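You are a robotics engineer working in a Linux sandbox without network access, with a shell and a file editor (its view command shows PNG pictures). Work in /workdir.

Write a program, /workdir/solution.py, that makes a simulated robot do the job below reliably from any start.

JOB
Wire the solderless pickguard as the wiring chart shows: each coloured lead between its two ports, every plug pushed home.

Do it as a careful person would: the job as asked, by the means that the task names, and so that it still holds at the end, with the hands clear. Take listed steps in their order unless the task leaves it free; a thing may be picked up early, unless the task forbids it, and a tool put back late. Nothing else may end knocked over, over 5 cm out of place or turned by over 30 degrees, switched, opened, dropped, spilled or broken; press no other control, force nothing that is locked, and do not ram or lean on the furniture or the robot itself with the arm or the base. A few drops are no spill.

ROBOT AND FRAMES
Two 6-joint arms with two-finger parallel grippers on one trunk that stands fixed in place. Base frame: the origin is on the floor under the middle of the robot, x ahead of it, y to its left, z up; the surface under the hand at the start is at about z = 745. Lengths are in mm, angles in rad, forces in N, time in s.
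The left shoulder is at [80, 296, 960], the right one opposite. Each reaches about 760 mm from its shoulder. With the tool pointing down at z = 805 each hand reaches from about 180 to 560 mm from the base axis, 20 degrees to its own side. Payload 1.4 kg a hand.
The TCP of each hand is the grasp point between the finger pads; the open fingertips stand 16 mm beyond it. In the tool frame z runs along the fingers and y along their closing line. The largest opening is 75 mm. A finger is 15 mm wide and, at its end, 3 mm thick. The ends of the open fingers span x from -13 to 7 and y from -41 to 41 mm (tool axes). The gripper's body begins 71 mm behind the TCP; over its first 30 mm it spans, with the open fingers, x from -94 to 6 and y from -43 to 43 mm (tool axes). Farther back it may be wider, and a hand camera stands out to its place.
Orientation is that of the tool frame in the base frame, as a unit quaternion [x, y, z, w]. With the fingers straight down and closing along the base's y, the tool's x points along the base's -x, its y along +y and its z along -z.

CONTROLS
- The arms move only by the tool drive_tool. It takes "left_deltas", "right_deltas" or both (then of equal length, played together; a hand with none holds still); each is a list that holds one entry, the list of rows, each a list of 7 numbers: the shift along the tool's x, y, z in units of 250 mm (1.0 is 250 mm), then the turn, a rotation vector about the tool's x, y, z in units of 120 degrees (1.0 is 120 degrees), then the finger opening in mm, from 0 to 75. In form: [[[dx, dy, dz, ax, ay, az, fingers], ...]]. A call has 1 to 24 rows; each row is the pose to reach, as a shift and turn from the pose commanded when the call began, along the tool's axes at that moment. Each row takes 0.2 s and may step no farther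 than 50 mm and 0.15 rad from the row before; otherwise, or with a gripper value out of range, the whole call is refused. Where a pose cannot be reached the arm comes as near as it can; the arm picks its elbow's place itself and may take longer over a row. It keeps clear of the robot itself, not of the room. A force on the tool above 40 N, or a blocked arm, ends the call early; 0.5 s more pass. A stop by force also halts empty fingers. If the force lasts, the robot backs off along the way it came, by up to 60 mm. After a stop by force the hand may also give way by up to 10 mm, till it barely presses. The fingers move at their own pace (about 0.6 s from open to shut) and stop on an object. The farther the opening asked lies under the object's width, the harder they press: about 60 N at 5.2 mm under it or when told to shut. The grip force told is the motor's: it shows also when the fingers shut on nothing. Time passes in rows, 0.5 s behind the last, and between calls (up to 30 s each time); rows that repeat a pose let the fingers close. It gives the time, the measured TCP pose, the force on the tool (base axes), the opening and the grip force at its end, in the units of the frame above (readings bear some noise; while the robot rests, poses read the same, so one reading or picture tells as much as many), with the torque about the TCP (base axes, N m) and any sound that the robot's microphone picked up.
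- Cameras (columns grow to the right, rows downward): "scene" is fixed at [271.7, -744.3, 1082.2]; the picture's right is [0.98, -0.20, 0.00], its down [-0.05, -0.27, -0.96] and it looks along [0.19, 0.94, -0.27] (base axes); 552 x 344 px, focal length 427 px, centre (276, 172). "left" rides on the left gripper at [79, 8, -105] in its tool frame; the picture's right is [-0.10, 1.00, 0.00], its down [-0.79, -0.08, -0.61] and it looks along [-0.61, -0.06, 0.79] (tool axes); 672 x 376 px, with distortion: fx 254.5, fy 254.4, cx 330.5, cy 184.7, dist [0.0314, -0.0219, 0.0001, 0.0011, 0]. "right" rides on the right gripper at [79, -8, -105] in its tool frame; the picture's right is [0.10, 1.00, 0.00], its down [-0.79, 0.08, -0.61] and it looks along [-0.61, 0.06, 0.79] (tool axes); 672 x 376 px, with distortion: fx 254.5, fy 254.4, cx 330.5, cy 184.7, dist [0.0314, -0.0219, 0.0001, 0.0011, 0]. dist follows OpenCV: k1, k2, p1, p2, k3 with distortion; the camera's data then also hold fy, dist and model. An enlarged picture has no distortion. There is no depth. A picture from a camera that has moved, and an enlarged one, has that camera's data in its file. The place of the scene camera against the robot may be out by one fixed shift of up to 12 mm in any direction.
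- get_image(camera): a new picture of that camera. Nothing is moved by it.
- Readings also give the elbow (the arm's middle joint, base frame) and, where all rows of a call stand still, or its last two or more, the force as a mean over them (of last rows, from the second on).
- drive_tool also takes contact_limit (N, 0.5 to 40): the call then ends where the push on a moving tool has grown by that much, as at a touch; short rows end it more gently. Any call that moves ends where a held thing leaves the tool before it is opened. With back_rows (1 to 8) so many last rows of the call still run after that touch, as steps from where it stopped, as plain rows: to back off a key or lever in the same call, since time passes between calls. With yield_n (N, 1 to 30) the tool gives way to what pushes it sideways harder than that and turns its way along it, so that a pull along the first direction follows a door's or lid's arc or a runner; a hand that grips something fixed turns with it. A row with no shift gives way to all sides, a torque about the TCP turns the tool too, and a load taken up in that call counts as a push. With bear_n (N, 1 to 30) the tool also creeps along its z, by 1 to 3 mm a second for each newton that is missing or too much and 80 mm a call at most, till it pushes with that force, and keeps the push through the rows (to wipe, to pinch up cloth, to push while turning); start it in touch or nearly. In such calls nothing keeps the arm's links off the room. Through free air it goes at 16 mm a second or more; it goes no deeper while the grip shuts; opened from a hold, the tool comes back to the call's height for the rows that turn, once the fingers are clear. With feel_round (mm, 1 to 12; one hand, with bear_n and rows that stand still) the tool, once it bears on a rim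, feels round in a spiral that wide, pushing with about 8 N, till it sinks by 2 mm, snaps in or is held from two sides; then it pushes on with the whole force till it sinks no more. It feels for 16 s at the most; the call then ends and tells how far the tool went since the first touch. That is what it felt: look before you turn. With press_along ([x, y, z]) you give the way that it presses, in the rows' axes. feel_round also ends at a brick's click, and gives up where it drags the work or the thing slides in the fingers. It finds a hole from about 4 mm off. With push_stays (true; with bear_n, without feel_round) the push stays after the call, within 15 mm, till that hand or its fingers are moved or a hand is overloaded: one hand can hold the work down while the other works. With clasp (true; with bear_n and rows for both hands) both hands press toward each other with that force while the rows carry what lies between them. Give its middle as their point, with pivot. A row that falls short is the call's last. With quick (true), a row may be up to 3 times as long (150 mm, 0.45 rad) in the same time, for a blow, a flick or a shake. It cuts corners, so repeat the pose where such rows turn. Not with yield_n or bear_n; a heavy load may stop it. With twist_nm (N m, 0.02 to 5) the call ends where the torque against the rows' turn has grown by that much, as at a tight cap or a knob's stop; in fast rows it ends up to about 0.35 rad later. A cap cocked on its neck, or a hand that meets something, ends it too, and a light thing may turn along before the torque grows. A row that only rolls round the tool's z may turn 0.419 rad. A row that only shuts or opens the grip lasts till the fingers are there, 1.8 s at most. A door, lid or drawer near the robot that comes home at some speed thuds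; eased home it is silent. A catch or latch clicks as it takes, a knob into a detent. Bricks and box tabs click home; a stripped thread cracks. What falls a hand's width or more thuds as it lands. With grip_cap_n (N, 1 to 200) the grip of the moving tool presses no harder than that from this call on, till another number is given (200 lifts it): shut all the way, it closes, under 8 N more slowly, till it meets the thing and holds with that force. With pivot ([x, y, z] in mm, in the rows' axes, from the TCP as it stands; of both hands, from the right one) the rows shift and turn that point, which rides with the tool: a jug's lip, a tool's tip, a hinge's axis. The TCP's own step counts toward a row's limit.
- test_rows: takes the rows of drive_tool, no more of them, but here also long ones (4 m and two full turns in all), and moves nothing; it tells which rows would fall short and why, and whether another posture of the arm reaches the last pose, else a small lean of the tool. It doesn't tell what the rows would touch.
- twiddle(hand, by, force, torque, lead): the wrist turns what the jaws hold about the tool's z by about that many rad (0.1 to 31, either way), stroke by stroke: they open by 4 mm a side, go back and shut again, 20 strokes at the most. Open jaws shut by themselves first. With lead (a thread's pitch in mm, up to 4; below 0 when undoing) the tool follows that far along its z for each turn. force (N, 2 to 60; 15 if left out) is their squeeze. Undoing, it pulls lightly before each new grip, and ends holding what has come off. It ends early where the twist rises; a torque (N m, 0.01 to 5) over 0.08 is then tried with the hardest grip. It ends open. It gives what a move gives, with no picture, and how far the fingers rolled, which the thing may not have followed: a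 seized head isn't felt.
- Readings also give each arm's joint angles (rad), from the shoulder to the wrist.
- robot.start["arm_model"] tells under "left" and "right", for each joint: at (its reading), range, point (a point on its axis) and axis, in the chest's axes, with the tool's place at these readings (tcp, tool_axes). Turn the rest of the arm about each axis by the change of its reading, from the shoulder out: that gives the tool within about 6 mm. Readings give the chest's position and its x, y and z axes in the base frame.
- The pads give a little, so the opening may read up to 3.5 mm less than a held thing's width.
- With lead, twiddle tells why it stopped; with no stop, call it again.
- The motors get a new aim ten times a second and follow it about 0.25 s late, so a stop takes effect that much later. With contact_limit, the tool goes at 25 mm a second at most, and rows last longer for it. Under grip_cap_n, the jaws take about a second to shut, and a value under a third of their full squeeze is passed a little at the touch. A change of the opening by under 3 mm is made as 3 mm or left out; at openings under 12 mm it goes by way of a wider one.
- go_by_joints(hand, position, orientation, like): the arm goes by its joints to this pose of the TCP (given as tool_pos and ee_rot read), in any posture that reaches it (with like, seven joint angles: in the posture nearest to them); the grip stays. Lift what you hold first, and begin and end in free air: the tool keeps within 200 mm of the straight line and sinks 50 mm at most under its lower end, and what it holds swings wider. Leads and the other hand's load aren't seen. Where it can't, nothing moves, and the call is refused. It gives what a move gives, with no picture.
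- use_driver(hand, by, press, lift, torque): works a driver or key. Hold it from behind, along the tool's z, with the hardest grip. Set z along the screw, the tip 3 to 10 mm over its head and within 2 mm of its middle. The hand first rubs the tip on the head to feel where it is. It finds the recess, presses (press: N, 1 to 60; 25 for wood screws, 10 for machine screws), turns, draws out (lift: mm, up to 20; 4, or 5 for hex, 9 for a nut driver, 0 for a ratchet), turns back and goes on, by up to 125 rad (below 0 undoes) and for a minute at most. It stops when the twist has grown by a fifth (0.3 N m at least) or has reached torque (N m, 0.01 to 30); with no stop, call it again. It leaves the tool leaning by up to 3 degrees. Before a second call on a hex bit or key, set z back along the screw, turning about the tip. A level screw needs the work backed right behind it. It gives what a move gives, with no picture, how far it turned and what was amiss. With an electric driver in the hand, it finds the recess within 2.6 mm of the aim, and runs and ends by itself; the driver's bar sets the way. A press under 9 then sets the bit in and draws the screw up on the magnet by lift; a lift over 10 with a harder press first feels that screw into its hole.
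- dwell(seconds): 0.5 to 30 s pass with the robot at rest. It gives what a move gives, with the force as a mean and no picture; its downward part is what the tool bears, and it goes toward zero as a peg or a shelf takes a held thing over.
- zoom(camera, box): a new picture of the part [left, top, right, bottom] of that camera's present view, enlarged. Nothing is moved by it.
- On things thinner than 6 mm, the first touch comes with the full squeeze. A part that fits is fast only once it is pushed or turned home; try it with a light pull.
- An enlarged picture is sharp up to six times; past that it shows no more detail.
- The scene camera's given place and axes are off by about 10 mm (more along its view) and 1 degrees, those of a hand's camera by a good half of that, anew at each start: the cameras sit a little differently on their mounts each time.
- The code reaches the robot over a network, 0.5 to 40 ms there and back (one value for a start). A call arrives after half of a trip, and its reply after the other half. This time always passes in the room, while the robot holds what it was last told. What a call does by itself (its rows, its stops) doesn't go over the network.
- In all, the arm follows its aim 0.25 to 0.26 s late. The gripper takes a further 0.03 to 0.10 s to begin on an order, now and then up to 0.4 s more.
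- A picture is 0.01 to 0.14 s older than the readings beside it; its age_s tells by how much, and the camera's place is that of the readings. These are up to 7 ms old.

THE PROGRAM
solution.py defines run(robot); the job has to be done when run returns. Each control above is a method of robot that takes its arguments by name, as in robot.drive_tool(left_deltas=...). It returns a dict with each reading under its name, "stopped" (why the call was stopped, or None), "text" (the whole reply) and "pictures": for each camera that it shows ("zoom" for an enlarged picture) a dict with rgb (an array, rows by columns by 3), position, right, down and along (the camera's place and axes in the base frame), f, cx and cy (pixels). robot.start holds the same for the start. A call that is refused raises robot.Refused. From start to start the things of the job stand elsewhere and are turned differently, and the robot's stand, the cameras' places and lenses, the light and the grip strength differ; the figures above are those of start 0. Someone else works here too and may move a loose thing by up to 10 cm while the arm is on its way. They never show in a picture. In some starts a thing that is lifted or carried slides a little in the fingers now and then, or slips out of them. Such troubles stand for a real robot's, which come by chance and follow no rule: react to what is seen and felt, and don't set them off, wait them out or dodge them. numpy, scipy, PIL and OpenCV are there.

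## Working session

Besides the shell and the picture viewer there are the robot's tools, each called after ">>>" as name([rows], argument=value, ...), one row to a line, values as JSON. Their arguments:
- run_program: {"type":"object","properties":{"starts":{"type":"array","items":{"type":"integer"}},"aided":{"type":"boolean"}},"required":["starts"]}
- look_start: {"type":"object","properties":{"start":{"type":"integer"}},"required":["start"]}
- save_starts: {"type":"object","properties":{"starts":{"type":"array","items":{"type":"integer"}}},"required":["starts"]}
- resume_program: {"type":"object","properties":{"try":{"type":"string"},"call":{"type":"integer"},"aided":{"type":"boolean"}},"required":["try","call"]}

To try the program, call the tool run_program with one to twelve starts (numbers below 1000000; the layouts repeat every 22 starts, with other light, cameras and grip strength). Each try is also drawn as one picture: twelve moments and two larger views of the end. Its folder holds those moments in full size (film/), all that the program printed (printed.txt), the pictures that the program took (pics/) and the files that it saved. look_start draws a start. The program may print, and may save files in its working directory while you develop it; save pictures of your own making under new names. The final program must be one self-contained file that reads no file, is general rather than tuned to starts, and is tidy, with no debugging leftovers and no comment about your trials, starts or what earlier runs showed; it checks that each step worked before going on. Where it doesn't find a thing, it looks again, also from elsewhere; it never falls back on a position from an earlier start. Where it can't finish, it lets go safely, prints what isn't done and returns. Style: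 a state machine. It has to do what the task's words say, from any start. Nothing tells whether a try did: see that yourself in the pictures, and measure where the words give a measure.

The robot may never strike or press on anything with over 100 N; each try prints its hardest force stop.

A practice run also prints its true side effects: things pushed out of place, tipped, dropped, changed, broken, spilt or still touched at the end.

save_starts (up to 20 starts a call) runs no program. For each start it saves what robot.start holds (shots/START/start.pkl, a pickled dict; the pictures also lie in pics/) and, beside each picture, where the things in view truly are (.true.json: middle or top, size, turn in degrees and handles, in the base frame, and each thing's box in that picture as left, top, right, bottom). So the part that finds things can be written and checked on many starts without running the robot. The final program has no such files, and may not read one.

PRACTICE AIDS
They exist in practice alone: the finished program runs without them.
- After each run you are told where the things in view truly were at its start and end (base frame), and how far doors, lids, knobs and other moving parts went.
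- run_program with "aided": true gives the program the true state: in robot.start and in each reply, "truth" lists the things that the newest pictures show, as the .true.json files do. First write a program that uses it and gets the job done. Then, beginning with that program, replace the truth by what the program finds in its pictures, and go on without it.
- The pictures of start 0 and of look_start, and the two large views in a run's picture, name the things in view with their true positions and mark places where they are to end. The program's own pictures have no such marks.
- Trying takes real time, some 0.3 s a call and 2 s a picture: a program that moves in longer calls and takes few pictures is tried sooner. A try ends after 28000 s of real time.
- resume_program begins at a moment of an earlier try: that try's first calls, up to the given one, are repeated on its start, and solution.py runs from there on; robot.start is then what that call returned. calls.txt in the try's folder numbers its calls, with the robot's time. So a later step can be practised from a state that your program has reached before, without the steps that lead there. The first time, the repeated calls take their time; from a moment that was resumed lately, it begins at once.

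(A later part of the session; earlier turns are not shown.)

View /workdir/runs/020_start0/film.png

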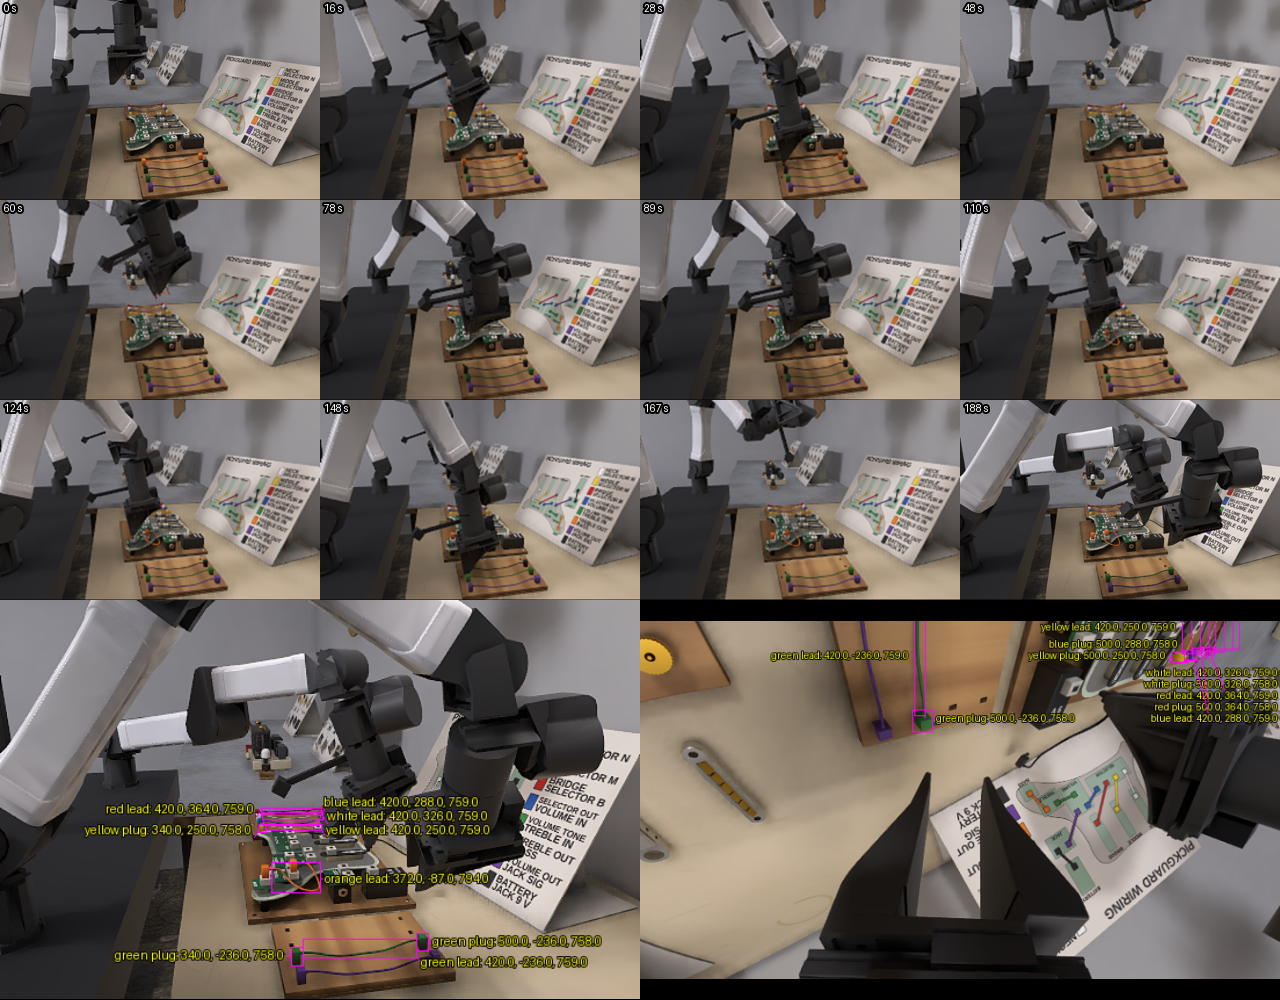

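```bash
cd /workdir && ls -la . dev tmp && wc -l dev/*.py && cat dev/geo.py dev/model.py
```

```text
.:
total 40
drwxr-xr-x  9 agent agent 4096 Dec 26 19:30 .
drwxr-xr-x 22 root  root  4096 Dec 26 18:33 ..
drwxr-xr-x  3 agent agent 4096 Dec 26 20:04 dev
drwxr-xr-x  3 agent agent 4096 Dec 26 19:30 old
drwxr-xr-x  2 agent agent 4096 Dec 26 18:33 pics
drwxr-xr-x 22 agent agent 4096 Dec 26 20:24 runs
drwxr-xr-x 22 agent agent 4096 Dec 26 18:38 shots
-rw-r--r--  1 agent agent 1017 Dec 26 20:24 solution.py
drwxr-xr-x  3 agent agent 4096 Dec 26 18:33 start0
drwxr-xr-x  2 agent agent 4096 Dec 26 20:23 tmp

dev:
total 100
drwxr-xr-x 3 agent agent  4096 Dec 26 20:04 .
drwxr-xr-x 9 agent agent  4096 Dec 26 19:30 ..
drwxr-xr-x 2 agent agent  4096 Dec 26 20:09 __pycache__
-rw-r--r-- 1 agent agent  4144 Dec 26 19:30 bench.py
-rw-r--r-- 1 agent agent   882 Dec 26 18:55 dbg.py
-rw-r--r-- 1 agent agent  3781 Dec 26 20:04 devlog.py
-rw-r--r-- 1 agent agent  3277 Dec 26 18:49 geo.py
-rw-r--r-- 1 agent agent 10153 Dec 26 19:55 hand.py
-rw-r--r-- 1 agent agent  8651 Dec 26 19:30 model.py
-rw-r--r-- 1 agent agent  5834 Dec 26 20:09 pair.py
-rw-r--r-- 1 agent agent  4456 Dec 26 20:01 plan.py
-rw-r--r-- 1 agent agent  6437 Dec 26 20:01 skills.py
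-rw-r--r-- 1 agent agent  8256 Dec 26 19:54 vision.py
-rw-r--r-- 1 agent agent  4395 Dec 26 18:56 xp.py

tmp:
total 41764
drwxr-xr-x 2 agent agent    4096 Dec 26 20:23 .
drwxr-xr-x 9 agent agent    4096 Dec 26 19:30 ..
-rw-r--r-- 1 agent agent 2497469 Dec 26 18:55 a.png
-rw-r--r-- 1 agent agent 3618305 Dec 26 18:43 b.png
-rw-r--r-- 1 agent agent  814723 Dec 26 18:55 d0.png
-rw-r--r-- 1 agent agent  834194 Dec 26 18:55 d01.png
-rw-r--r-- 1 agent agent  848851 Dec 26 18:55 d02.png
-rw-r--r-- 1 agent agent 4398394 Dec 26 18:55 d1.png
-rw-r--r-- 1 agent agent 5087358 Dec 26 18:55 d2.png
-rw-r--r-- 1 agent agent     715 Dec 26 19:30 fb.py
-rw-r--r-- 1 agent agent     994 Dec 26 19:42 ik.py
-rw-r--r-- 1 agent agent    1015 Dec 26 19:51 ik2.py
-rw-r--r-- 1 agent agent     815 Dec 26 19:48 ik3.py
-rw-r--r-- 1 agent agent    1493 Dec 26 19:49 ik4.py
-rw-r--r-- 1 agent agent    1411 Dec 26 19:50 ik5.py
-rw-r--r-- 1 agent agent     540 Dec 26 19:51 ik6.py
-rw-r--r-- 1 agent agent     891 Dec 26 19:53 ik7.py
-rw-r--r-- 1 agent agent     199 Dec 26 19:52 ik8.py
-rw-r--r-- 1 agent agent 1274990 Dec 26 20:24 m.png
-rw-r--r-- 1 agent agent 3274366 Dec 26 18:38 m_left0.png
-rw-r--r-- 1 agent agent 3295097 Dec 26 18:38 m_left1.png
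-rw-r--r-- 1 agent agent 3366331 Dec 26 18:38 m_right0.png
-rw-r--r-- 1 agent agent 3411271 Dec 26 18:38 m_right1.png
-rw-r--r-- 1 agent agent 2779703 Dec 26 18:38 m_scene0.png
-rw-r--r-- 1 agent agent 2814595 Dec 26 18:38 m_scene1.png
-rw-r--r-- 1 agent agent     620 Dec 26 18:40 mont.py
-rw-r--r-- 1 agent agent 1825394 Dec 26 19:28 o.png
-rw-r--r-- 1 agent agent 1680142 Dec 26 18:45 o786.png
-rw-r--r-- 1 agent agent    1398 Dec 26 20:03 ov.py
-rw-r--r-- 1 agent agent    1076 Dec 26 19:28 pf.py
-rw-r--r-- 1 agent agent    1890 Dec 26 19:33 pl.py
-rw-r--r-- 1 agent agent     816 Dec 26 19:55 pl2.py
-rw-r--r-- 1 agent agent  214487 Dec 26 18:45 port_010.png
-rw-r--r-- 1 agent agent  234513 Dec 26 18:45 port_027.png
-rw-r--r-- 1 agent agent  192753 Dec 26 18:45 port_052.png
-rw-r--r-- 1 agent agent  176076 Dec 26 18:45 port_056.png
-rw-r--r-- 1 agent agent     721 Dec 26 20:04 rp.py
-rw-r--r-- 1 agent agent    1644 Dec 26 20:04 sol_seq.py
-rw-r--r-- 1 agent agent     726 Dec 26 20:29 t1.py
-rw-r--r-- 1 agent agent    2195 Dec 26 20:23 t2.py
-rw-r--r-- 1 agent agent     646 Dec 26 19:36 z.py
   86 dev/bench.py
   18 dev/dbg.py
   57 dev/devlog.py
   96 dev/geo.py
  222 dev/hand.py
  176 dev/model.py
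  122 dev/pair.py
   87 dev/plan.py
  163 dev/skills.py
  161 dev/vision.py
   64 dev/xp.py
 1252 total
import numpy as np
import cv2
from scipy.spatial.transform import Rotation as Rot

# ---------------------------------------------------------------------------
# Frames
# ---------------------------------------------------------------------------


def frame(R=None, p=(0, 0, 0)):
    T = np.eye(4)
    if R is not None:
        T[:3, :3] = R
    T[:3, 3] = p
    return T


def shift(x, y, z):
    return frame(p=(x, y, z))


def turn(axis, degrees):
    return frame(Rot.from_euler(axis, degrees, degrees=True).as_matrix())


def inv(T):
    return frame(T[:3, :3].T, -T[:3, :3].T @ T[:3, 3])


def apply(T, points):
    return np.asarray(points, float) @ T[:3, :3].T + T[:3, 3]


def twist(x):
    """The frame of a shift x[:3] and a rotation vector x[3:]."""
    return frame(Rot.from_rotvec(x[3:]).as_matrix(), x[:3])


def untwist(T):
    return np.r_[T[:3, 3], Rot.from_matrix(T[:3, :3]).as_rotvec()]


def blend(A, B, s):
    return A @ twist(untwist(inv(A) @ B) * s)


def unit(v):
    return v / np.maximum(np.linalg.norm(v, axis=-1, keepdims=True), 1e-9)


def angle(A, B):
    return float(np.degrees(np.linalg.norm(untwist(inv(A) @ B)[3:])))


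class Chain:
    """The six moving joints of one arm, in the base frame."""

    def __init__(self, model, reading):
        chest = frame(np.array(reading["chest axes"]).T, reading["chest position"])
        self.used = [i for i, (lo, hi) in enumerate(model["range"]) if hi > lo]
        self.at = np.array(model["at"])[self.used]
        self.low, self.high = np.array(model["range"])[self.used].T
        self.points = apply(chest, np.array(model["point"])[self.used])
        self.axes = unit(np.array(model["axis"])[self.used] @ chest[:3, :3].T)
        tool = Rot.from_matrix(np.array(model["tool_axes"]).T).as_matrix()
        self.tool = chest @ frame(tool, model["tcp"])
        self.cross = [np.cross(np.eye(3), a) for a in self.axes]

    def forward(self, q):
        """The tool's frame, and its Jacobian in base axes."""
        T, points, axes = np.eye(4), [], []
        for point, axis, K, a in zip(self.points, self.axes, self.cross, q - self.at):
            points.append(apply(T, point))
            axes.append(T[:3, :3] @ axis)
            R = np.eye(3) + np.sin(a) * K + (1 - np.cos(a)) * K @ K
            T = T @ frame(R, point - R @ point)
        T = T @ self.tool
        axes = np.array(axes)
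        return T, np.vstack([np.cross(axes, T[:3, 3] - np.array(points)).T, axes.T])

    def inverse(self, goal, q):
        """Joint angles for a tool frame, starting from q; None if there are none."""
        scale = np.array([1, 1, 1, 200, 200, 200])
        for _ in range(40):
            T, J = self.forward(q)
            miss = np.r_[goal[:3, 3] - T[:3, 3], Rot.from_matrix(goal[:3, :3] @ T[:3, :3].T).as_rotvec()] * scale
            if np.linalg.norm(miss) < 0.005:
                return q
            J = J * scale[:, None]
            step = np.linalg.solve(J.T @ J + 4 * np.eye(6), J.T @ miss)
            q = np.clip(q + step * min(1, 0.4 / np.abs(step).max()), self.low, self.high)
        return None

    def room(self, q):
        """How far the joints are from their ends, in rad."""
        return -1.0 if q is None else float(np.minimum(q - self.low, self.high - q).min())
from geo import *

# ---------------------------------------------------------------------------
# The parts, in mm. The board's frame has its origin on the bench top, midway
# between the two racks, with x along the racked leads and z up.
# ---------------------------------------------------------------------------

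PORTS = {
    "SELECTOR N": (-37, 99), "SELECTOR M": (-37, 71), "SELECTOR B": (-37, 43), "SELECTOR OUT": (-37, 15),
    "NECK": (20, 90), "MIDDLE": (20, 32), "BRIDGE": (20, -26),
    "VOLUME IN": (-20, -24), "VOLUME OUT": (-20, -52), "VOLUME TONE": (-53, -38),
    "TREBLE IN": (-57, -81), "TREBLE OUT": (-57, -109), "BASS": (-101, -123),
    "JACK SIG": (22, -106), "JACK 9V": (22, -134), "BATTERY": (64, -120),
}
CIRCUIT_BOARDS = [(-68, -26, 2, 112), (-79, -11, -65, -11), (-86, -46, -121, -69), (-120, -90, -140, -106),
                  (-9, 33, -147, -93)]
RACK_ROWS = (205, 243, 281, 319, -205, -243, -281, -319)
PORT_TOP, DECK, RACK_TOP, BASE_TOP = 57.1, 46.65, 14.0, 10.0
RACK_HOLES = {f"rack {x:+d} {y:+d}": (x, y) for y in RACK_ROWS for x in (-80, 80)}
HOLES = {**{name: np.array([*xy, PORT_TOP]) for name, xy in PORTS.items()},
         **{name: np.array([*xy, RACK_TOP]) for name, xy in RACK_HOLES.items()}}

# A plug's frame lies under its body, with x toward the cord and the nose down.
NOSE, BODY, CORD = 7.0, 17.0, 147.5
BOOT = np.array([7.5, 0.0, 12.0])

DARK, LIGHT, ANY = (0.33, 0.33, 0.33), (-0.33, -0.33, -0.33), (0.0, 0.0, 0.0)
GREEN, WHITE, WOOD = (1.0, -0.4, 0.0), (-0.7, 0.3, -0.3), (-0.6, 0.0, 1.2)
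UP = np.array([0.0, 0.0, 1.0])


class Edges:
    """Points along edges. One shows where the eye is before its face `front` and behind its face `back`.

    `out` points away from the part, `round` is the edge's radius, and `colour` weighs the change of
    red, green and blue on the way out.
    """

    FIELDS = ("point", "along", "out", "front", "back", "round", "colour")

    def __init__(self, *arrays):
        for name, array in zip(self.FIELDS, arrays):
            setattr(self, name, np.asarray(array, float))

    def __len__(self):
        return len(self.point)

    def __getitem__(self, which):
        return Edges(*(getattr(self, name)[which] for name in self.FIELDS))

    @classmethod
    def join(cls, parts):
        return cls(*(np.concatenate([getattr(part, name) for part in parts]) for name in cls.FIELDS))

    @classmethod
    def line(cls, a, b, out, colour, step, front=None, back=None, radius=0.0):
        a, b = np.array(a, float), np.array(b, float)
        n = max(1, round(np.linalg.norm(b - a) / step))
        points = a + (np.arange(n)[:, None] + 0.5) / n * (b - a)
        same = (unit(b - a), out, np.zeros(3) if front is None else front, np.zeros(3) if back is None else back)
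        return cls(points, *(np.tile(v, (n, 1)) for v in same), np.full(n, radius), np.tile(colour, (n, 1)))

    @classmethod
    def rim(cls, x0, x1, y0, y1, z, colour, step, margin, side=0):
        """A level rectangle: all of it (side 0), or where its walls are hidden (1) or seen (-1)."""
        parts = []
        for a, b, out in (((x0, y0 + margin), (x0, y1 - margin), (-1, 0, 0)), ((x1, y0 + margin), (x1, y1 - margin), (1, 0, 0)),
                          ((x0 + margin, y0), (x1 - margin, y0), (0, -1, 0)), ((x0 + margin, y1), (x1 - margin, y1), (0, 1, 0))):
            parts.append(cls.line((*a, z), (*b, z), out, colour, step, UP, side * np.array(out)))
        return cls.join(parts)

    @classmethod
    def box(cls, bounds, colour, step, radius=0.0, margin=0.7):
        """The outline of a box, from whichever side it is seen."""
        ends = np.reshape(bounds, (3, 2)) + [radius, -radius]
        parts = []
        for k in range(3):
            i, j = (k + 1) % 3, (k + 2) % 3
            for si, sj in ((0, 0), (0, 1), (1, 0), (1, 1)):
                a, b = np.zeros(3), np.zeros(3)
                a[[i, j, k]] = ends[i, si], ends[j, sj], ends[k, 0] + margin
                b[[i, j, k]] = ends[i, si], ends[j, sj], ends[k, 1] - margin
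                m, n = np.eye(3)[i] * (2 * si - 1), np.eye(3)[j] * (2 * sj - 1)
                if b[k] > a[k]:
                    parts += [cls.line(a, b, m + n, colour, step, f, g, radius) for f, g in ((m, n), (n, m))]
        return cls.join(parts)

    def moved(self, T):
        R = T[:3, :3].T
        return Edges(apply(T, self.point), self.along @ R, self.out @ R, self.front @ R, self.back @ R,
                     self.round, self.colour)

    def seen_from(self, eye):
        view = eye - self.point
        return self[((self.front * view).sum(1) >= 0) & ((self.back * view).sum(1) <= 0)]


def behind(points, eye, boxes, gap=1.5):
    """Which points have one of the boxes (rows of x0, x1, y0, y1, z0, z1) between them and the eye."""
    ray = eye - points + 1e-6
    start = (points + unit(ray) * gap)[:, None]
    t0, t1 = (boxes[:, 0::2] - start) / ray[:, None], (boxes[:, 1::2] - start) / ray[:, None]
    return (np.maximum(t0, t1).min(2) > np.maximum(np.minimum(t0, t1).max(2), 0)).any(1)


def board_model():
    """The edges of the fixed parts, and the boxes that may hide them."""
    edges, boxes = [], []
    for x, y in PORTS.values():
        boxes.append((x - 7.35, x + 7.35, y - 8.35, y + 8.35, DECK - 0.6, PORT_TOP))
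        edges.append(Edges.box(boxes[-1], WHITE, 2.2, 0.6))
        edges.append(Edges.rim(x - 2.7, x + 2.7, y - 4.03, y + 4.03, PORT_TOP + 0.2, DARK, 0.9, 0.7))
    for x, y in RACK_HOLES.values():
        edges.append(Edges.rim(x - 3.25, x + 3.25, y - 4.75, y + 4.75, RACK_TOP, DARK, 1.2, 1.0))
    for outline in CIRCUIT_BOARDS:
        boxes.append((*outline, DECK - 1.6, DECK))
        edges.append(Edges.box(boxes[-1], GREEN, 3.5, margin=1.5))
    for name in ("NECK", "MIDDLE", "BRIDGE"):
        y = PORTS[name][1]
        boxes.append((5, 79, y - 9, y + 9, DECK - 12, DECK))
        for s, x in ((-1, 10.8), (1, 73.2)):
            edges.append(Edges.line((11, y + 10 * s, DECK), (73, y + 10 * s, DECK), (0, s, 0), DARK, 4, UP, (0, s, 0)))
            for a in np.linspace(-1.3, 1.3, 8):
                out = np.array([s * np.cos(a), np.sin(a), 0])
                mid, half = (x, y, DECK) + 10 * out, np.cross(UP, out)
                edges.append(Edges.line(mid - half, mid + half, out, DARK, 4, UP, out))
    boxes.append((52, 117, -137, -103, BASE_TOP, DECK))
    edges.append(Edges.box(boxes[-1], DARK, 4, 1.0))
    for outline, top in (((-130, 122, -160, 160), BASE_TOP), ((-100, 100, 188, 336), RACK_TOP),
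                         ((-100, 100, -336, -188), RACK_TOP)):
        boxes.append((*outline, 0, top))
        edges += [Edges.rim(*outline, top, WOOD, 4, 3, 1), Edges.rim(*outline, top, LIGHT, 4, 3, -1)]
    boxes += [(-75, 92, -68, 118, 31, 34), (-5, 29, -137, -103, BASE_TOP, DECK - 2)]
    return Edges.join(edges), np.array(boxes, float)


def finger_edges(opening):
    """The outline of the fingertips as the hand's camera sees it, in the tool's frame."""
    parts = []
    for s in (-1, 1):
        y = s * opening / 2
        parts += [Edges.line((5, y, 16), (-4, y, 16), (0, -s, 0), DARK, 0.8),
                  Edges.line((-7, y + s * 0.1, 14), (-25, y + s * 0.1, -5), (0, -s, 0), DARK, 2),
                  Edges.line((6, y + s * 3.45, 13), (6, y + s * 7.1, -8), (0, s, 0), DARK, 1.2),
                  Edges.line((6.5, y + s * 0.7, 15.5), (6.5, y + s * 2.3, 15.5), (1, 0, 1), DARK, 0.25)]
    return Edges.join(parts)


def hand_hulls(opening):
    """Corner points of the two fingers and of the gripper's body, in the tool's frame."""
    finger = np.array([(7, 0, 16), (7, 3.5, 16), (-6, 0, 16), (-6, 3.5, 16), (7, 0, -55), (7, 21, -55),
                       (-75, 0, -55), (-75, 21, -55)]) + (0, opening / 2, 0)
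    body = [(x, y, z) for x in (-94, 7) for y in (-60, 60) for z in (-52, -100)]
    return [finger, finger * (1, -1, 1), np.array(body, float)]


PLUG_BODY = Edges.join([Edges.box((-5, 5, -6, 6, 0, BODY - 0.2), ANY, 0.45, 1.0, 0.2),
                        Edges.rim(-4.45, 4.45, -5.45, 5.45, BODY, ANY, 0.45, 0.6, -1)])
PLUG_NOSE = Edges.box((-2, 2, -3.5, 3.5, -NOSE, 0), ANY, 0.25, 0.4, 0.3)


def standing_plug(eye):
    """The edges that show of a plug whose nose is in a hole."""
    return PLUG_BODY.seen_from(eye)


def free_plug(eye):
    nose = PLUG_NOSE.seen_from(eye)
    hidden = behind(nose.point, eye, np.array([(-4.8, 4.8, -5.8, 5.8, 0, BODY)]), 0.1)
    return Edges.join([standing_plug(eye), nose[~hidden]])


def held_plug(eye):
    """The edges that show of a plug between the pads."""
    edges = free_plug(eye)
    return edges[(np.abs(edges.point[:, 1]) < 4.3) | (edges.point[:, 2] < 2)]
```

```bash
cd /workdir && cat dev/vision.py dev/hand.py
```

```text
from model import *

# ---------------------------------------------------------------------------
# Pictures, and fitting known edges to them
# ---------------------------------------------------------------------------


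class Shot:
    """One picture, free of distortion. `read` is the camera's frame by the robot's readings."""

    def __init__(self, picture):
        self.rgb = np.ascontiguousarray(picture["rgb"])
        self.f = float(picture["f"])
        self.centre = np.array([picture["cx"], picture["cy"]]) - 0.5
        if picture.get("dist") is not None:
            K = np.array([[self.f, 0, self.centre[0]], [0, self.f, self.centre[1]], [0, 0, 1]])
            self.rgb = cv2.undistort(self.rgb, K, np.array(picture["dist"], float))
        axes = np.array([picture["right"], picture["down"], picture["along"]]).T
        self.read = frame(Rot.from_matrix(axes).as_matrix(), picture["position"])
        self.height, self.width = self.rgb.shape[:2]
        self.smooth = cv2.GaussianBlur(self.rgb.astype(np.float32), (0, 0), 0.7)
        self.covered = np.zeros((self.height, self.width), np.uint8)
        self.known_slopes = {}

    def slopes(self, step):
        """The change of colour along the columns and the rows, over about so many pixels."""
        if step not in self.known_slopes:
            image = cv2.GaussianBlur(self.smooth, (0, 0), 0.7 * step)
            self.known_slopes[step] = [cv2.Sobel(image, -1, *d) * float(0.5 + 0.5 * step) for d in ((1, 0), (0, 1))]
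        return self.known_slopes[step]

    def project(self, points):
        """Pixels of points given in the camera's frame."""
        return points[..., :2] / np.maximum(points[..., 2:], 1.0) * self.f + self.centre

    def rays(self, pixels):
        flat = (np.asarray(pixels, float) - self.centre) / self.f
        return np.concatenate([flat, np.ones_like(flat[..., :1])], -1)

    def inside(self, pixels, border=3):
        return ((pixels >= border) & (pixels < (self.width - 1 - border, self.height - 1 - border))).all(-1)

    def silhouette(self, hulls, grow=0.0):
        """The mask of convex bodies, each given by its corners in the camera's frame."""
        mask = np.zeros_like(self.covered)
        for hull in hulls:
            corners = cv2.convexHull(np.round(self.project(hull) * 8).clip(-2e5, 2e5).astype(np.int32))
            cv2.fillConvexPoly(mask, corners, 1, shift=3)
            if grow >= 1:
                cv2.polylines(mask, [corners], True, 1, int(2 * grow), shift=3)
        return mask

    def sample(self, image, pixels):
        pixels = np.asarray(pixels, np.float32)
        return cv2.remap(image, pixels[..., 0], pixels[..., 1], cv2.INTER_LINEAR, borderMode=cv2.BORDER_REPLICATE)


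class Trace:
    """Edges as they should lie in a picture whose camera has the given frame among them."""

    def __init__(self, shot, edges, camera):
        edges = edges.moved(inv(camera))
        pixels = shot.project(edges.point)
        keep = (edges.point[:, 2] > 20) & shot.inside(pixels)
        at = np.round(pixels[keep]).astype(int)
        keep[keep] = shot.covered[at[:, 1], at[:, 0]] == 0
        self.shot, self.edges, pixels = shot, edges[keep], pixels[keep]
        point = self.edges.point
        along = unit(shot.project(point + 0.1 * self.edges.along) - pixels)
        normal = along[:, ::-1] * (1, -1)
        outward = ((shot.project(point + 0.1 * self.edges.out) - pixels) * normal).sum(1, keepdims=True)
        self.normal = normal * np.where(outward < 0, -1, 1)
        scale = shot.f / point[:, 2:]
        self.pixels = pixels + self.normal * self.edges.round[:, None] * scale
        pull = np.c_[self.normal, -(self.normal * point[:, :2]).sum(1) / point[:, 2]] * scale
        self.slope = np.c_[-pull, np.cross(pull, point)]

    def __len__(self):
        return len(self.pixels)

    def search(self, reach):
        """How far out the picture's edge lies at each point, in pixels, and how clear it is (0 to 1)."""
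        steps = np.arange(-reach - 1, reach + 1.01, 0.5)
        across = self.pixels[:, None] + self.normal[:, None] * steps[:, None]
        side = self.normal[:, None, ::-1] * (1, -1)
        profile = sum(self.shot.sample(self.shot.smooth, across + k * side) for k in (-1, 0, 1)) / 3
        change = profile[:, 2:] - profile[:, :-2]
        colour = self.edges.colour[:, None]
        score = np.where(colour.any(2), (change * colour).sum(2), np.linalg.norm(change, axis=2) / 1.7)
        steps, rows = steps[1:-1], np.arange(len(self))
        best = (score * np.exp(-0.5 * (steps / reach) ** 2))[:, 1:-1].argmax(1) + 1
        for _ in range(2):
            best = np.clip(best + (score[rows, best + 1] > score[rows, best]) * 1
                           - (score[rows, best - 1] > score[rows, best]), 1, len(steps) - 2)
        a, b, c = (score[rows, best + k] for k in (-1, 0, 1))
        peak = (b >= a) & (b >= c)
        offset = steps[best] + peak * 0.25 * (a - c) / np.minimum(a - 2 * b + c, -1e-6)
        return offset, peak * np.clip((b - 2.5) / 10, 0, 1)

    def match(self, reach, step):
        """How well the edges can be laid on the picture's by a shift of up to `reach` pixels, and that shift."""
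        gx, gy = self.shot.slopes(step)
        some = slice(None, None, len(self) // 400 + 1)
        shifts = np.mgrid[-reach:reach + 0.1:step, -reach:reach + 0.1:step].reshape(2, -1).T
        at = self.pixels[some] + shifts[:, None]
        normal, colour = self.normal[some].astype(np.float32), self.edges.colour[some].astype(np.float32)
        change = self.shot.sample(gx, at) * normal[:, :1] + self.shot.sample(gy, at) * normal[:, 1:]
        score = np.where(colour.any(1), (change * colour).sum(2), np.linalg.norm(change, axis=2) / 1.7)
        score = np.tanh(score / 60).mean(1)
        return score.max(), shifts[score.argmax()]

    def best_shift(self, reach):
        return self.match(reach, max(1.0, reach / 14))[1]


def doubt(pivot, mm, degrees):
    """The information of a camera frame that is known to `mm` at the frame `pivot` and to `degrees` about it."""
    back = inv(pivot)
    R, p = back[:3, :3], back[:3, 3]
    A = np.block([[R, np.cross(np.eye(3), p) @ R], [np.zeros((3, 3)), R]])
    sigma = np.r_[np.broadcast_to(mm, 3), np.radians(np.broadcast_to(degrees, 3))]
    return A.T @ (A / sigma[:, None] ** 2)


class Fit:
    """The camera frame that lays edges(eye) on the pictures, near a prior frame with the given information."""

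    def __init__(self, shots, edges, prior, information, reaches, start=None):
        self.camera = prior if start is None else start
        self.good, self.count, self.information = 0.0, 0, information
        for reach in reaches:
            visible = edges(self.camera[:3, 3])
            traces = [t for t in (Trace(shot, visible, self.camera) for shot in shots) if len(t)]
            if not traces:
                break
            offset, clear = np.hstack([trace.search(reach) for trace in traces])
            slope = np.vstack([trace.slope for trace in traces])
            pull = information @ untwist(inv(self.camera) @ prior)
            step = np.zeros(6)
            for width in (1.0, 0.7, 0.5, 0.4, 0.33, 0.33):
                miss = offset - slope @ step
                weight = clear / (1 + (miss / (width * reach)) ** 2) ** 2
                self.information = (slope.T * weight) @ slope + information
                step = np.linalg.solve(self.information, (slope.T * weight) @ offset + pull)
            self.camera = self.camera @ twist(step)
            self.good, self.count = float(((clear > 0.1) & (np.abs(miss) < 0.9)).sum()), len(miss)
            self.traces, self.miss, self.clear = traces, miss, clear

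    @property
    def share(self):
        return self.good / max(self.count, 1)

    def spread(self, point):
        """How unsure the place of a point (given in the camera's frame) is, in mm."""
        A = np.c_[np.eye(3), -np.cross(np.eye(3), point)]
        return float(np.sqrt(np.trace(A @ np.linalg.solve(self.information, A.T))))


def slid(camera, shot, pixels, depth):
    """The camera frame, moved so that things at that depth shift by so many pixels."""
    return camera @ shift(*(-np.asarray(pixels) * depth / shot.f), 0)
from vision import *

# ---------------------------------------------------------------------------
# One arm with its gripper and camera
# ---------------------------------------------------------------------------


class Trouble(Exception):
    """A step did not work."""


def pointing(place, lean=0.0, yaw=0.0):
    """The tool frame with the fingers down, leaning away from the robot by `lean` degrees."""
    return shift(*place) @ turn("z", yaw) @ turn("y", 180 - lean)


def play(moves, **options):
    """Play a row for each aim in `moves`, a list of aims for each hand. Tells whether all were played."""
    lead = next(iter(moves))
    for first in range(0, len(moves[lead]), 24):
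        parts = {hand: aims[first:first + 24] for hand, aims in moves.items()}
        rows = {f"{hand.name}_deltas": [[hand.row(aim) for aim in part]] for hand, part in parts.items()}
        reply = lead.robot.drive_tool(**rows, **options)
        for hand, part in parts.items():
            hand.take(reply)
            hand.aim = hand.read.copy() if hand.stopped else part[-1]
        lead.bench.note('drive', lead, rows=rows)  # DEV
        if lead.stopped:
            return False
    return True


def rows_through(moves, pace):
    """Fill in rows between the aims, as many for each hand."""
    rows = {hand: [] for hand in moves}
    for aims in zip(*moves.values()):
        starts = [rows[hand][-1] if rows[hand] else hand.aim for hand in moves]
        steps = np.array([untwist(inv(start) @ aim) for start, aim in zip(starts, aims)])
        n = int((np.linalg.norm(steps.reshape(-1, 2, 3), axis=2) / (pace, 0.11)).max()) + 1
        for hand, start, aim in zip(moves, starts, aims):
            rows[hand] += [blend(start, aim, (k + 1) / n) for k in range(n)]
    return rows


def go_together(moves, pace=25.0):
    """Take one hand or both through free air along poses."""
    aims = {hand: [hand.reading_for(pose) @ twist(hand.lag) for pose in poses] for hand, poses in moves.items()}
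    done = play(rows_through(aims, pace))
    for hand in moves:
        if not done:
            raise Trouble(f"the {hand.name} hand was stopped: {hand.stopped}")
        hand.lag += 0.25 * np.clip(untwist(inv(hand.read) @ hand.aim) - hand.lag, -hand.MAX_LAG, hand.MAX_LAG)


class Hand:
    """Frames are in the board's frame, except `read` and `aim`, which are the robot's own figures."""

    MAX_LAG = np.array([10, 10, 10, 0.05, 0.05, 0.05])

    def __init__(self, robot, name, bench):
        self.robot, self.name, self.bench = robot, name, bench
        self.side = 1 if name == "left" else -1
        self.chain = Chain(robot.start["arm_model"][name], robot.start)
        self.take(robot.start)
        self.aim, self.lag, self.opening = self.read.copy(), np.zeros(6), 75.0
        self.given_mount = self.mount = inv(self.read) @ Shot(robot.start["pictures"][name]).read
        self.fixes, self.latest = [], None
        self.hold = None

    def take(self, reply):
        get = lambda key: reply[f"{self.name}_{key}"]
        self.read = frame(Rot.from_quat(get("ee_rot")).as_matrix(), get("tool_pos"))
        self.width, self.force = get("gripper_width"), np.array(get("wrist_force"))
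        self.joints = np.array(get("joint angles"))[self.chain.used]
        self.stopped, self.text = reply["stopped"], reply["text"]

    def heard(self, sound):
        return any(line.startswith("heard") and sound in line for line in self.text.split("\n"))

    # The readings are some millimetres and degrees out. Each fix by the camera tells by how much,
    # and a smooth field through the fixes carries that over to other poses.

    @staticmethod
    def features(read):
        return np.r_[(read[:3, 3] - (400, 0, 850)) / 300, read[:3, :3].ravel() / 1.2]

    @staticmethod
    def kernel(a, b):
        return 30 + 3 * a[:, :3] @ b[:, :3].T + np.exp(-0.5 * ((a[:, None] - b) ** 2).sum(2))

    def field(self, read):
        return (self.kernel(self.features(read)[None], self.places) @ self.weights)[0]

    def error(self, read):
        if not self.fixes:
            return np.eye(4)
        at, extra = self.latest
        return twist(self.field(read) + extra * np.exp(-np.linalg.norm(read[:3, 3] - at) / 60))

    def learn(self, pose, keep=True):
        place, error = self.features(self.read), untwist(inv(self.bench.base @ self.read) @ pose)
        if keep or not self.fixes:
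            self.fixes = [f for f in self.fixes if np.linalg.norm(f[0] - place) > 0.06] + [(place, error)]
            self.places, errors = (np.array(column) for column in zip(*self.fixes))
            self.weights = np.linalg.solve(self.kernel(self.places, self.places) + 0.02 * np.eye(len(errors)), errors)
        self.latest = self.read[:3, 3].copy(), error - self.field(self.read)

    @property
    def pose(self):
        return self.bench.base @ self.read @ self.error(self.read)

    def reading_for(self, pose):
        plain = read = inv(self.bench.base) @ pose
        for _ in range(3):
            read = plain @ inv(self.error(read))
        return read

    def away(self, place):
        return apply(inv(self.bench.base), place / 2)[1]

    def room(self, pose):
        """How far from their ends the joints would be at a pose, in rad; negative if out of reach."""
        return self.chain.room(self.chain.inverse(self.reading_for(pose), self.joints))

    # Moving

    def row(self, aim):
        step = untwist(inv(self.aim) @ aim) / ([250] * 3 + [2 * np.pi / 3] * 3)
        return [*map(float, step), self.opening]

    def drive(self, aims, opening=None, **options):
        """Play a row for each aim."""
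        if opening is not None:
            self.opening = float(opening)
        return play({self: aims}, **options)

    def rows_through(self, aims, pace):
        return rows_through({self: aims}, pace)[self]

    def go(self, poses, opening=None, pace=25.0):
        if opening is not None:
            self.opening = float(opening)
        go_together({self: poses}, pace)

    def go_base(self, poses, opening=None, pace=40.0):
        self.go([self.bench.base @ pose for pose in poses], opening, pace)

    def by(self, step, opening=None, pace=2.0):
        """Shift the aim along the board's axes."""
        way = self.read[:3, :3] @ self.pose[:3, :3].T @ step
        return self.drive(self.rows_through([shift(*way) @ self.aim], pace), opening)

    def grip(self, opening):
        self.drive([self.aim] * 3, opening)

    def nudge(self, pose, shake=1.0):
        """Make a small correction, and shake the joints so that they settle amid their friction."""
        miss = untwist(inv(self.pose) @ pose)
        self.lag += 0.5 * (untwist(inv(self.read) @ self.aim) - self.lag)
        aim = self.read @ twist(miss) @ twist(self.lag)
        q = self.chain.inverse(aim, self.joints)
        rows = self.rows_through([aim], 5.0)
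        if q is not None:
            swing = np.array([1, 1, -1, 2, 2, 2]) * 0.007 * shake
            rows += [self.chain.forward(q + swing * (1 - k / 8) * (-1) ** k)[0] for k in range(8)]
        if not self.drive(rows + [aim]):
            raise Trouble(f"the {self.name} hand was stopped: {self.stopped}")

    # Looking

    def shot(self, point=None, zoom=1.0):
        """A picture, enlarged about a point given in the tool's frame."""
        box = np.array([0, 0, 672, 376])
        if point is not None:
            seen, half = apply(inv(self.mount), point), np.array([336, 189]) / zoom
            middle = np.clip(seen[:2] / seen[2] * 254.5 + (330.5, 184.7), half, box[2:] - half)
            box = np.r_[middle - half, middle + half]
        picture = self.robot.zoom(camera=self.name, box=[int(v) for v in box])["pictures"]["zoom"]
        shot = Shot(picture)
        shot.picture = picture  # DEV
        return shot

    def mask(self, shot, margin=1.2):
        """Mark where the gripper hides the view; the margin is in mm at the fingertips."""
        hulls = [apply(inv(self.mount), hull) for hull in hand_hulls(self.width)]
        shot.covered = shot.silhouette(hulls, margin * shot.f / 145)
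        return shot

    def calibrate(self):
        """Find the camera's place on the gripper from the look of the fingertips."""
        shot, edges, fits = self.shot((0, 0, 8), 2.2), finger_edges(self.width), []
        for depth in range(-18, 19, 6):
            start = self.given_mount @ shift(0, 0, depth)
            start = slid(start, shot, Trace(shot, edges, start).best_shift(shot.f * 0.1), 140 - depth)
            fits.append(Fit([shot], lambda eye: edges, self.given_mount, doubt(np.eye(4), 10, 0.7), (6, 4, 3, 2, 2), start))
        best = max(fits, key=lambda fit: fit.good)
        self.bench.note('calibrate', self, fit=best)  # DEV
        if best.share > 0.6:
            self.mount = best.camera
        return best.share > 0.6

    def fix(self, close=None, keep=True):
        """Find the tool's pose from a picture of the board; with `close`, also from an enlarged one about that point."""
        self.wide = self.mask(self.shot())
        prior = self.pose @ self.mount
        for reach, mm, degrees in ((8, 3, 1.5), (28, 12, 4)):
            trace = Trace(self.wide, self.bench.edges(prior[:3, 3]), prior)
            if len(trace) < 60:
                raise Trouble(f"the {self.name} camera does not face the board")
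            information = doubt(inv(self.mount), mm, degrees)
            start = slid(prior, self.wide, trace.best_shift(reach), np.median(trace.edges.point[:, 2]))
            fit = Fit([self.wide], self.bench.edges, prior, information, (6, 5, 4, 3, 2, 2), start)
            if fit.share > 0.52:
                break
        else:
            self.bench.note('lost', self, fit=fit)  # DEV
            raise Trouble(f"the {self.name} camera does not recognise the board")
        if close is not None:
            self.close = self.mask(self.shot(close, 5.5))
            fit = Fit([self.wide, self.close], self.bench.edges, prior, information, (4, 3, 2, 2), fit.camera)
        self.bench.note('fix', self, fit=fit, prior=prior, close=close)  # DEV
        self.learn(fit.camera @ inv(self.mount), keep)
```

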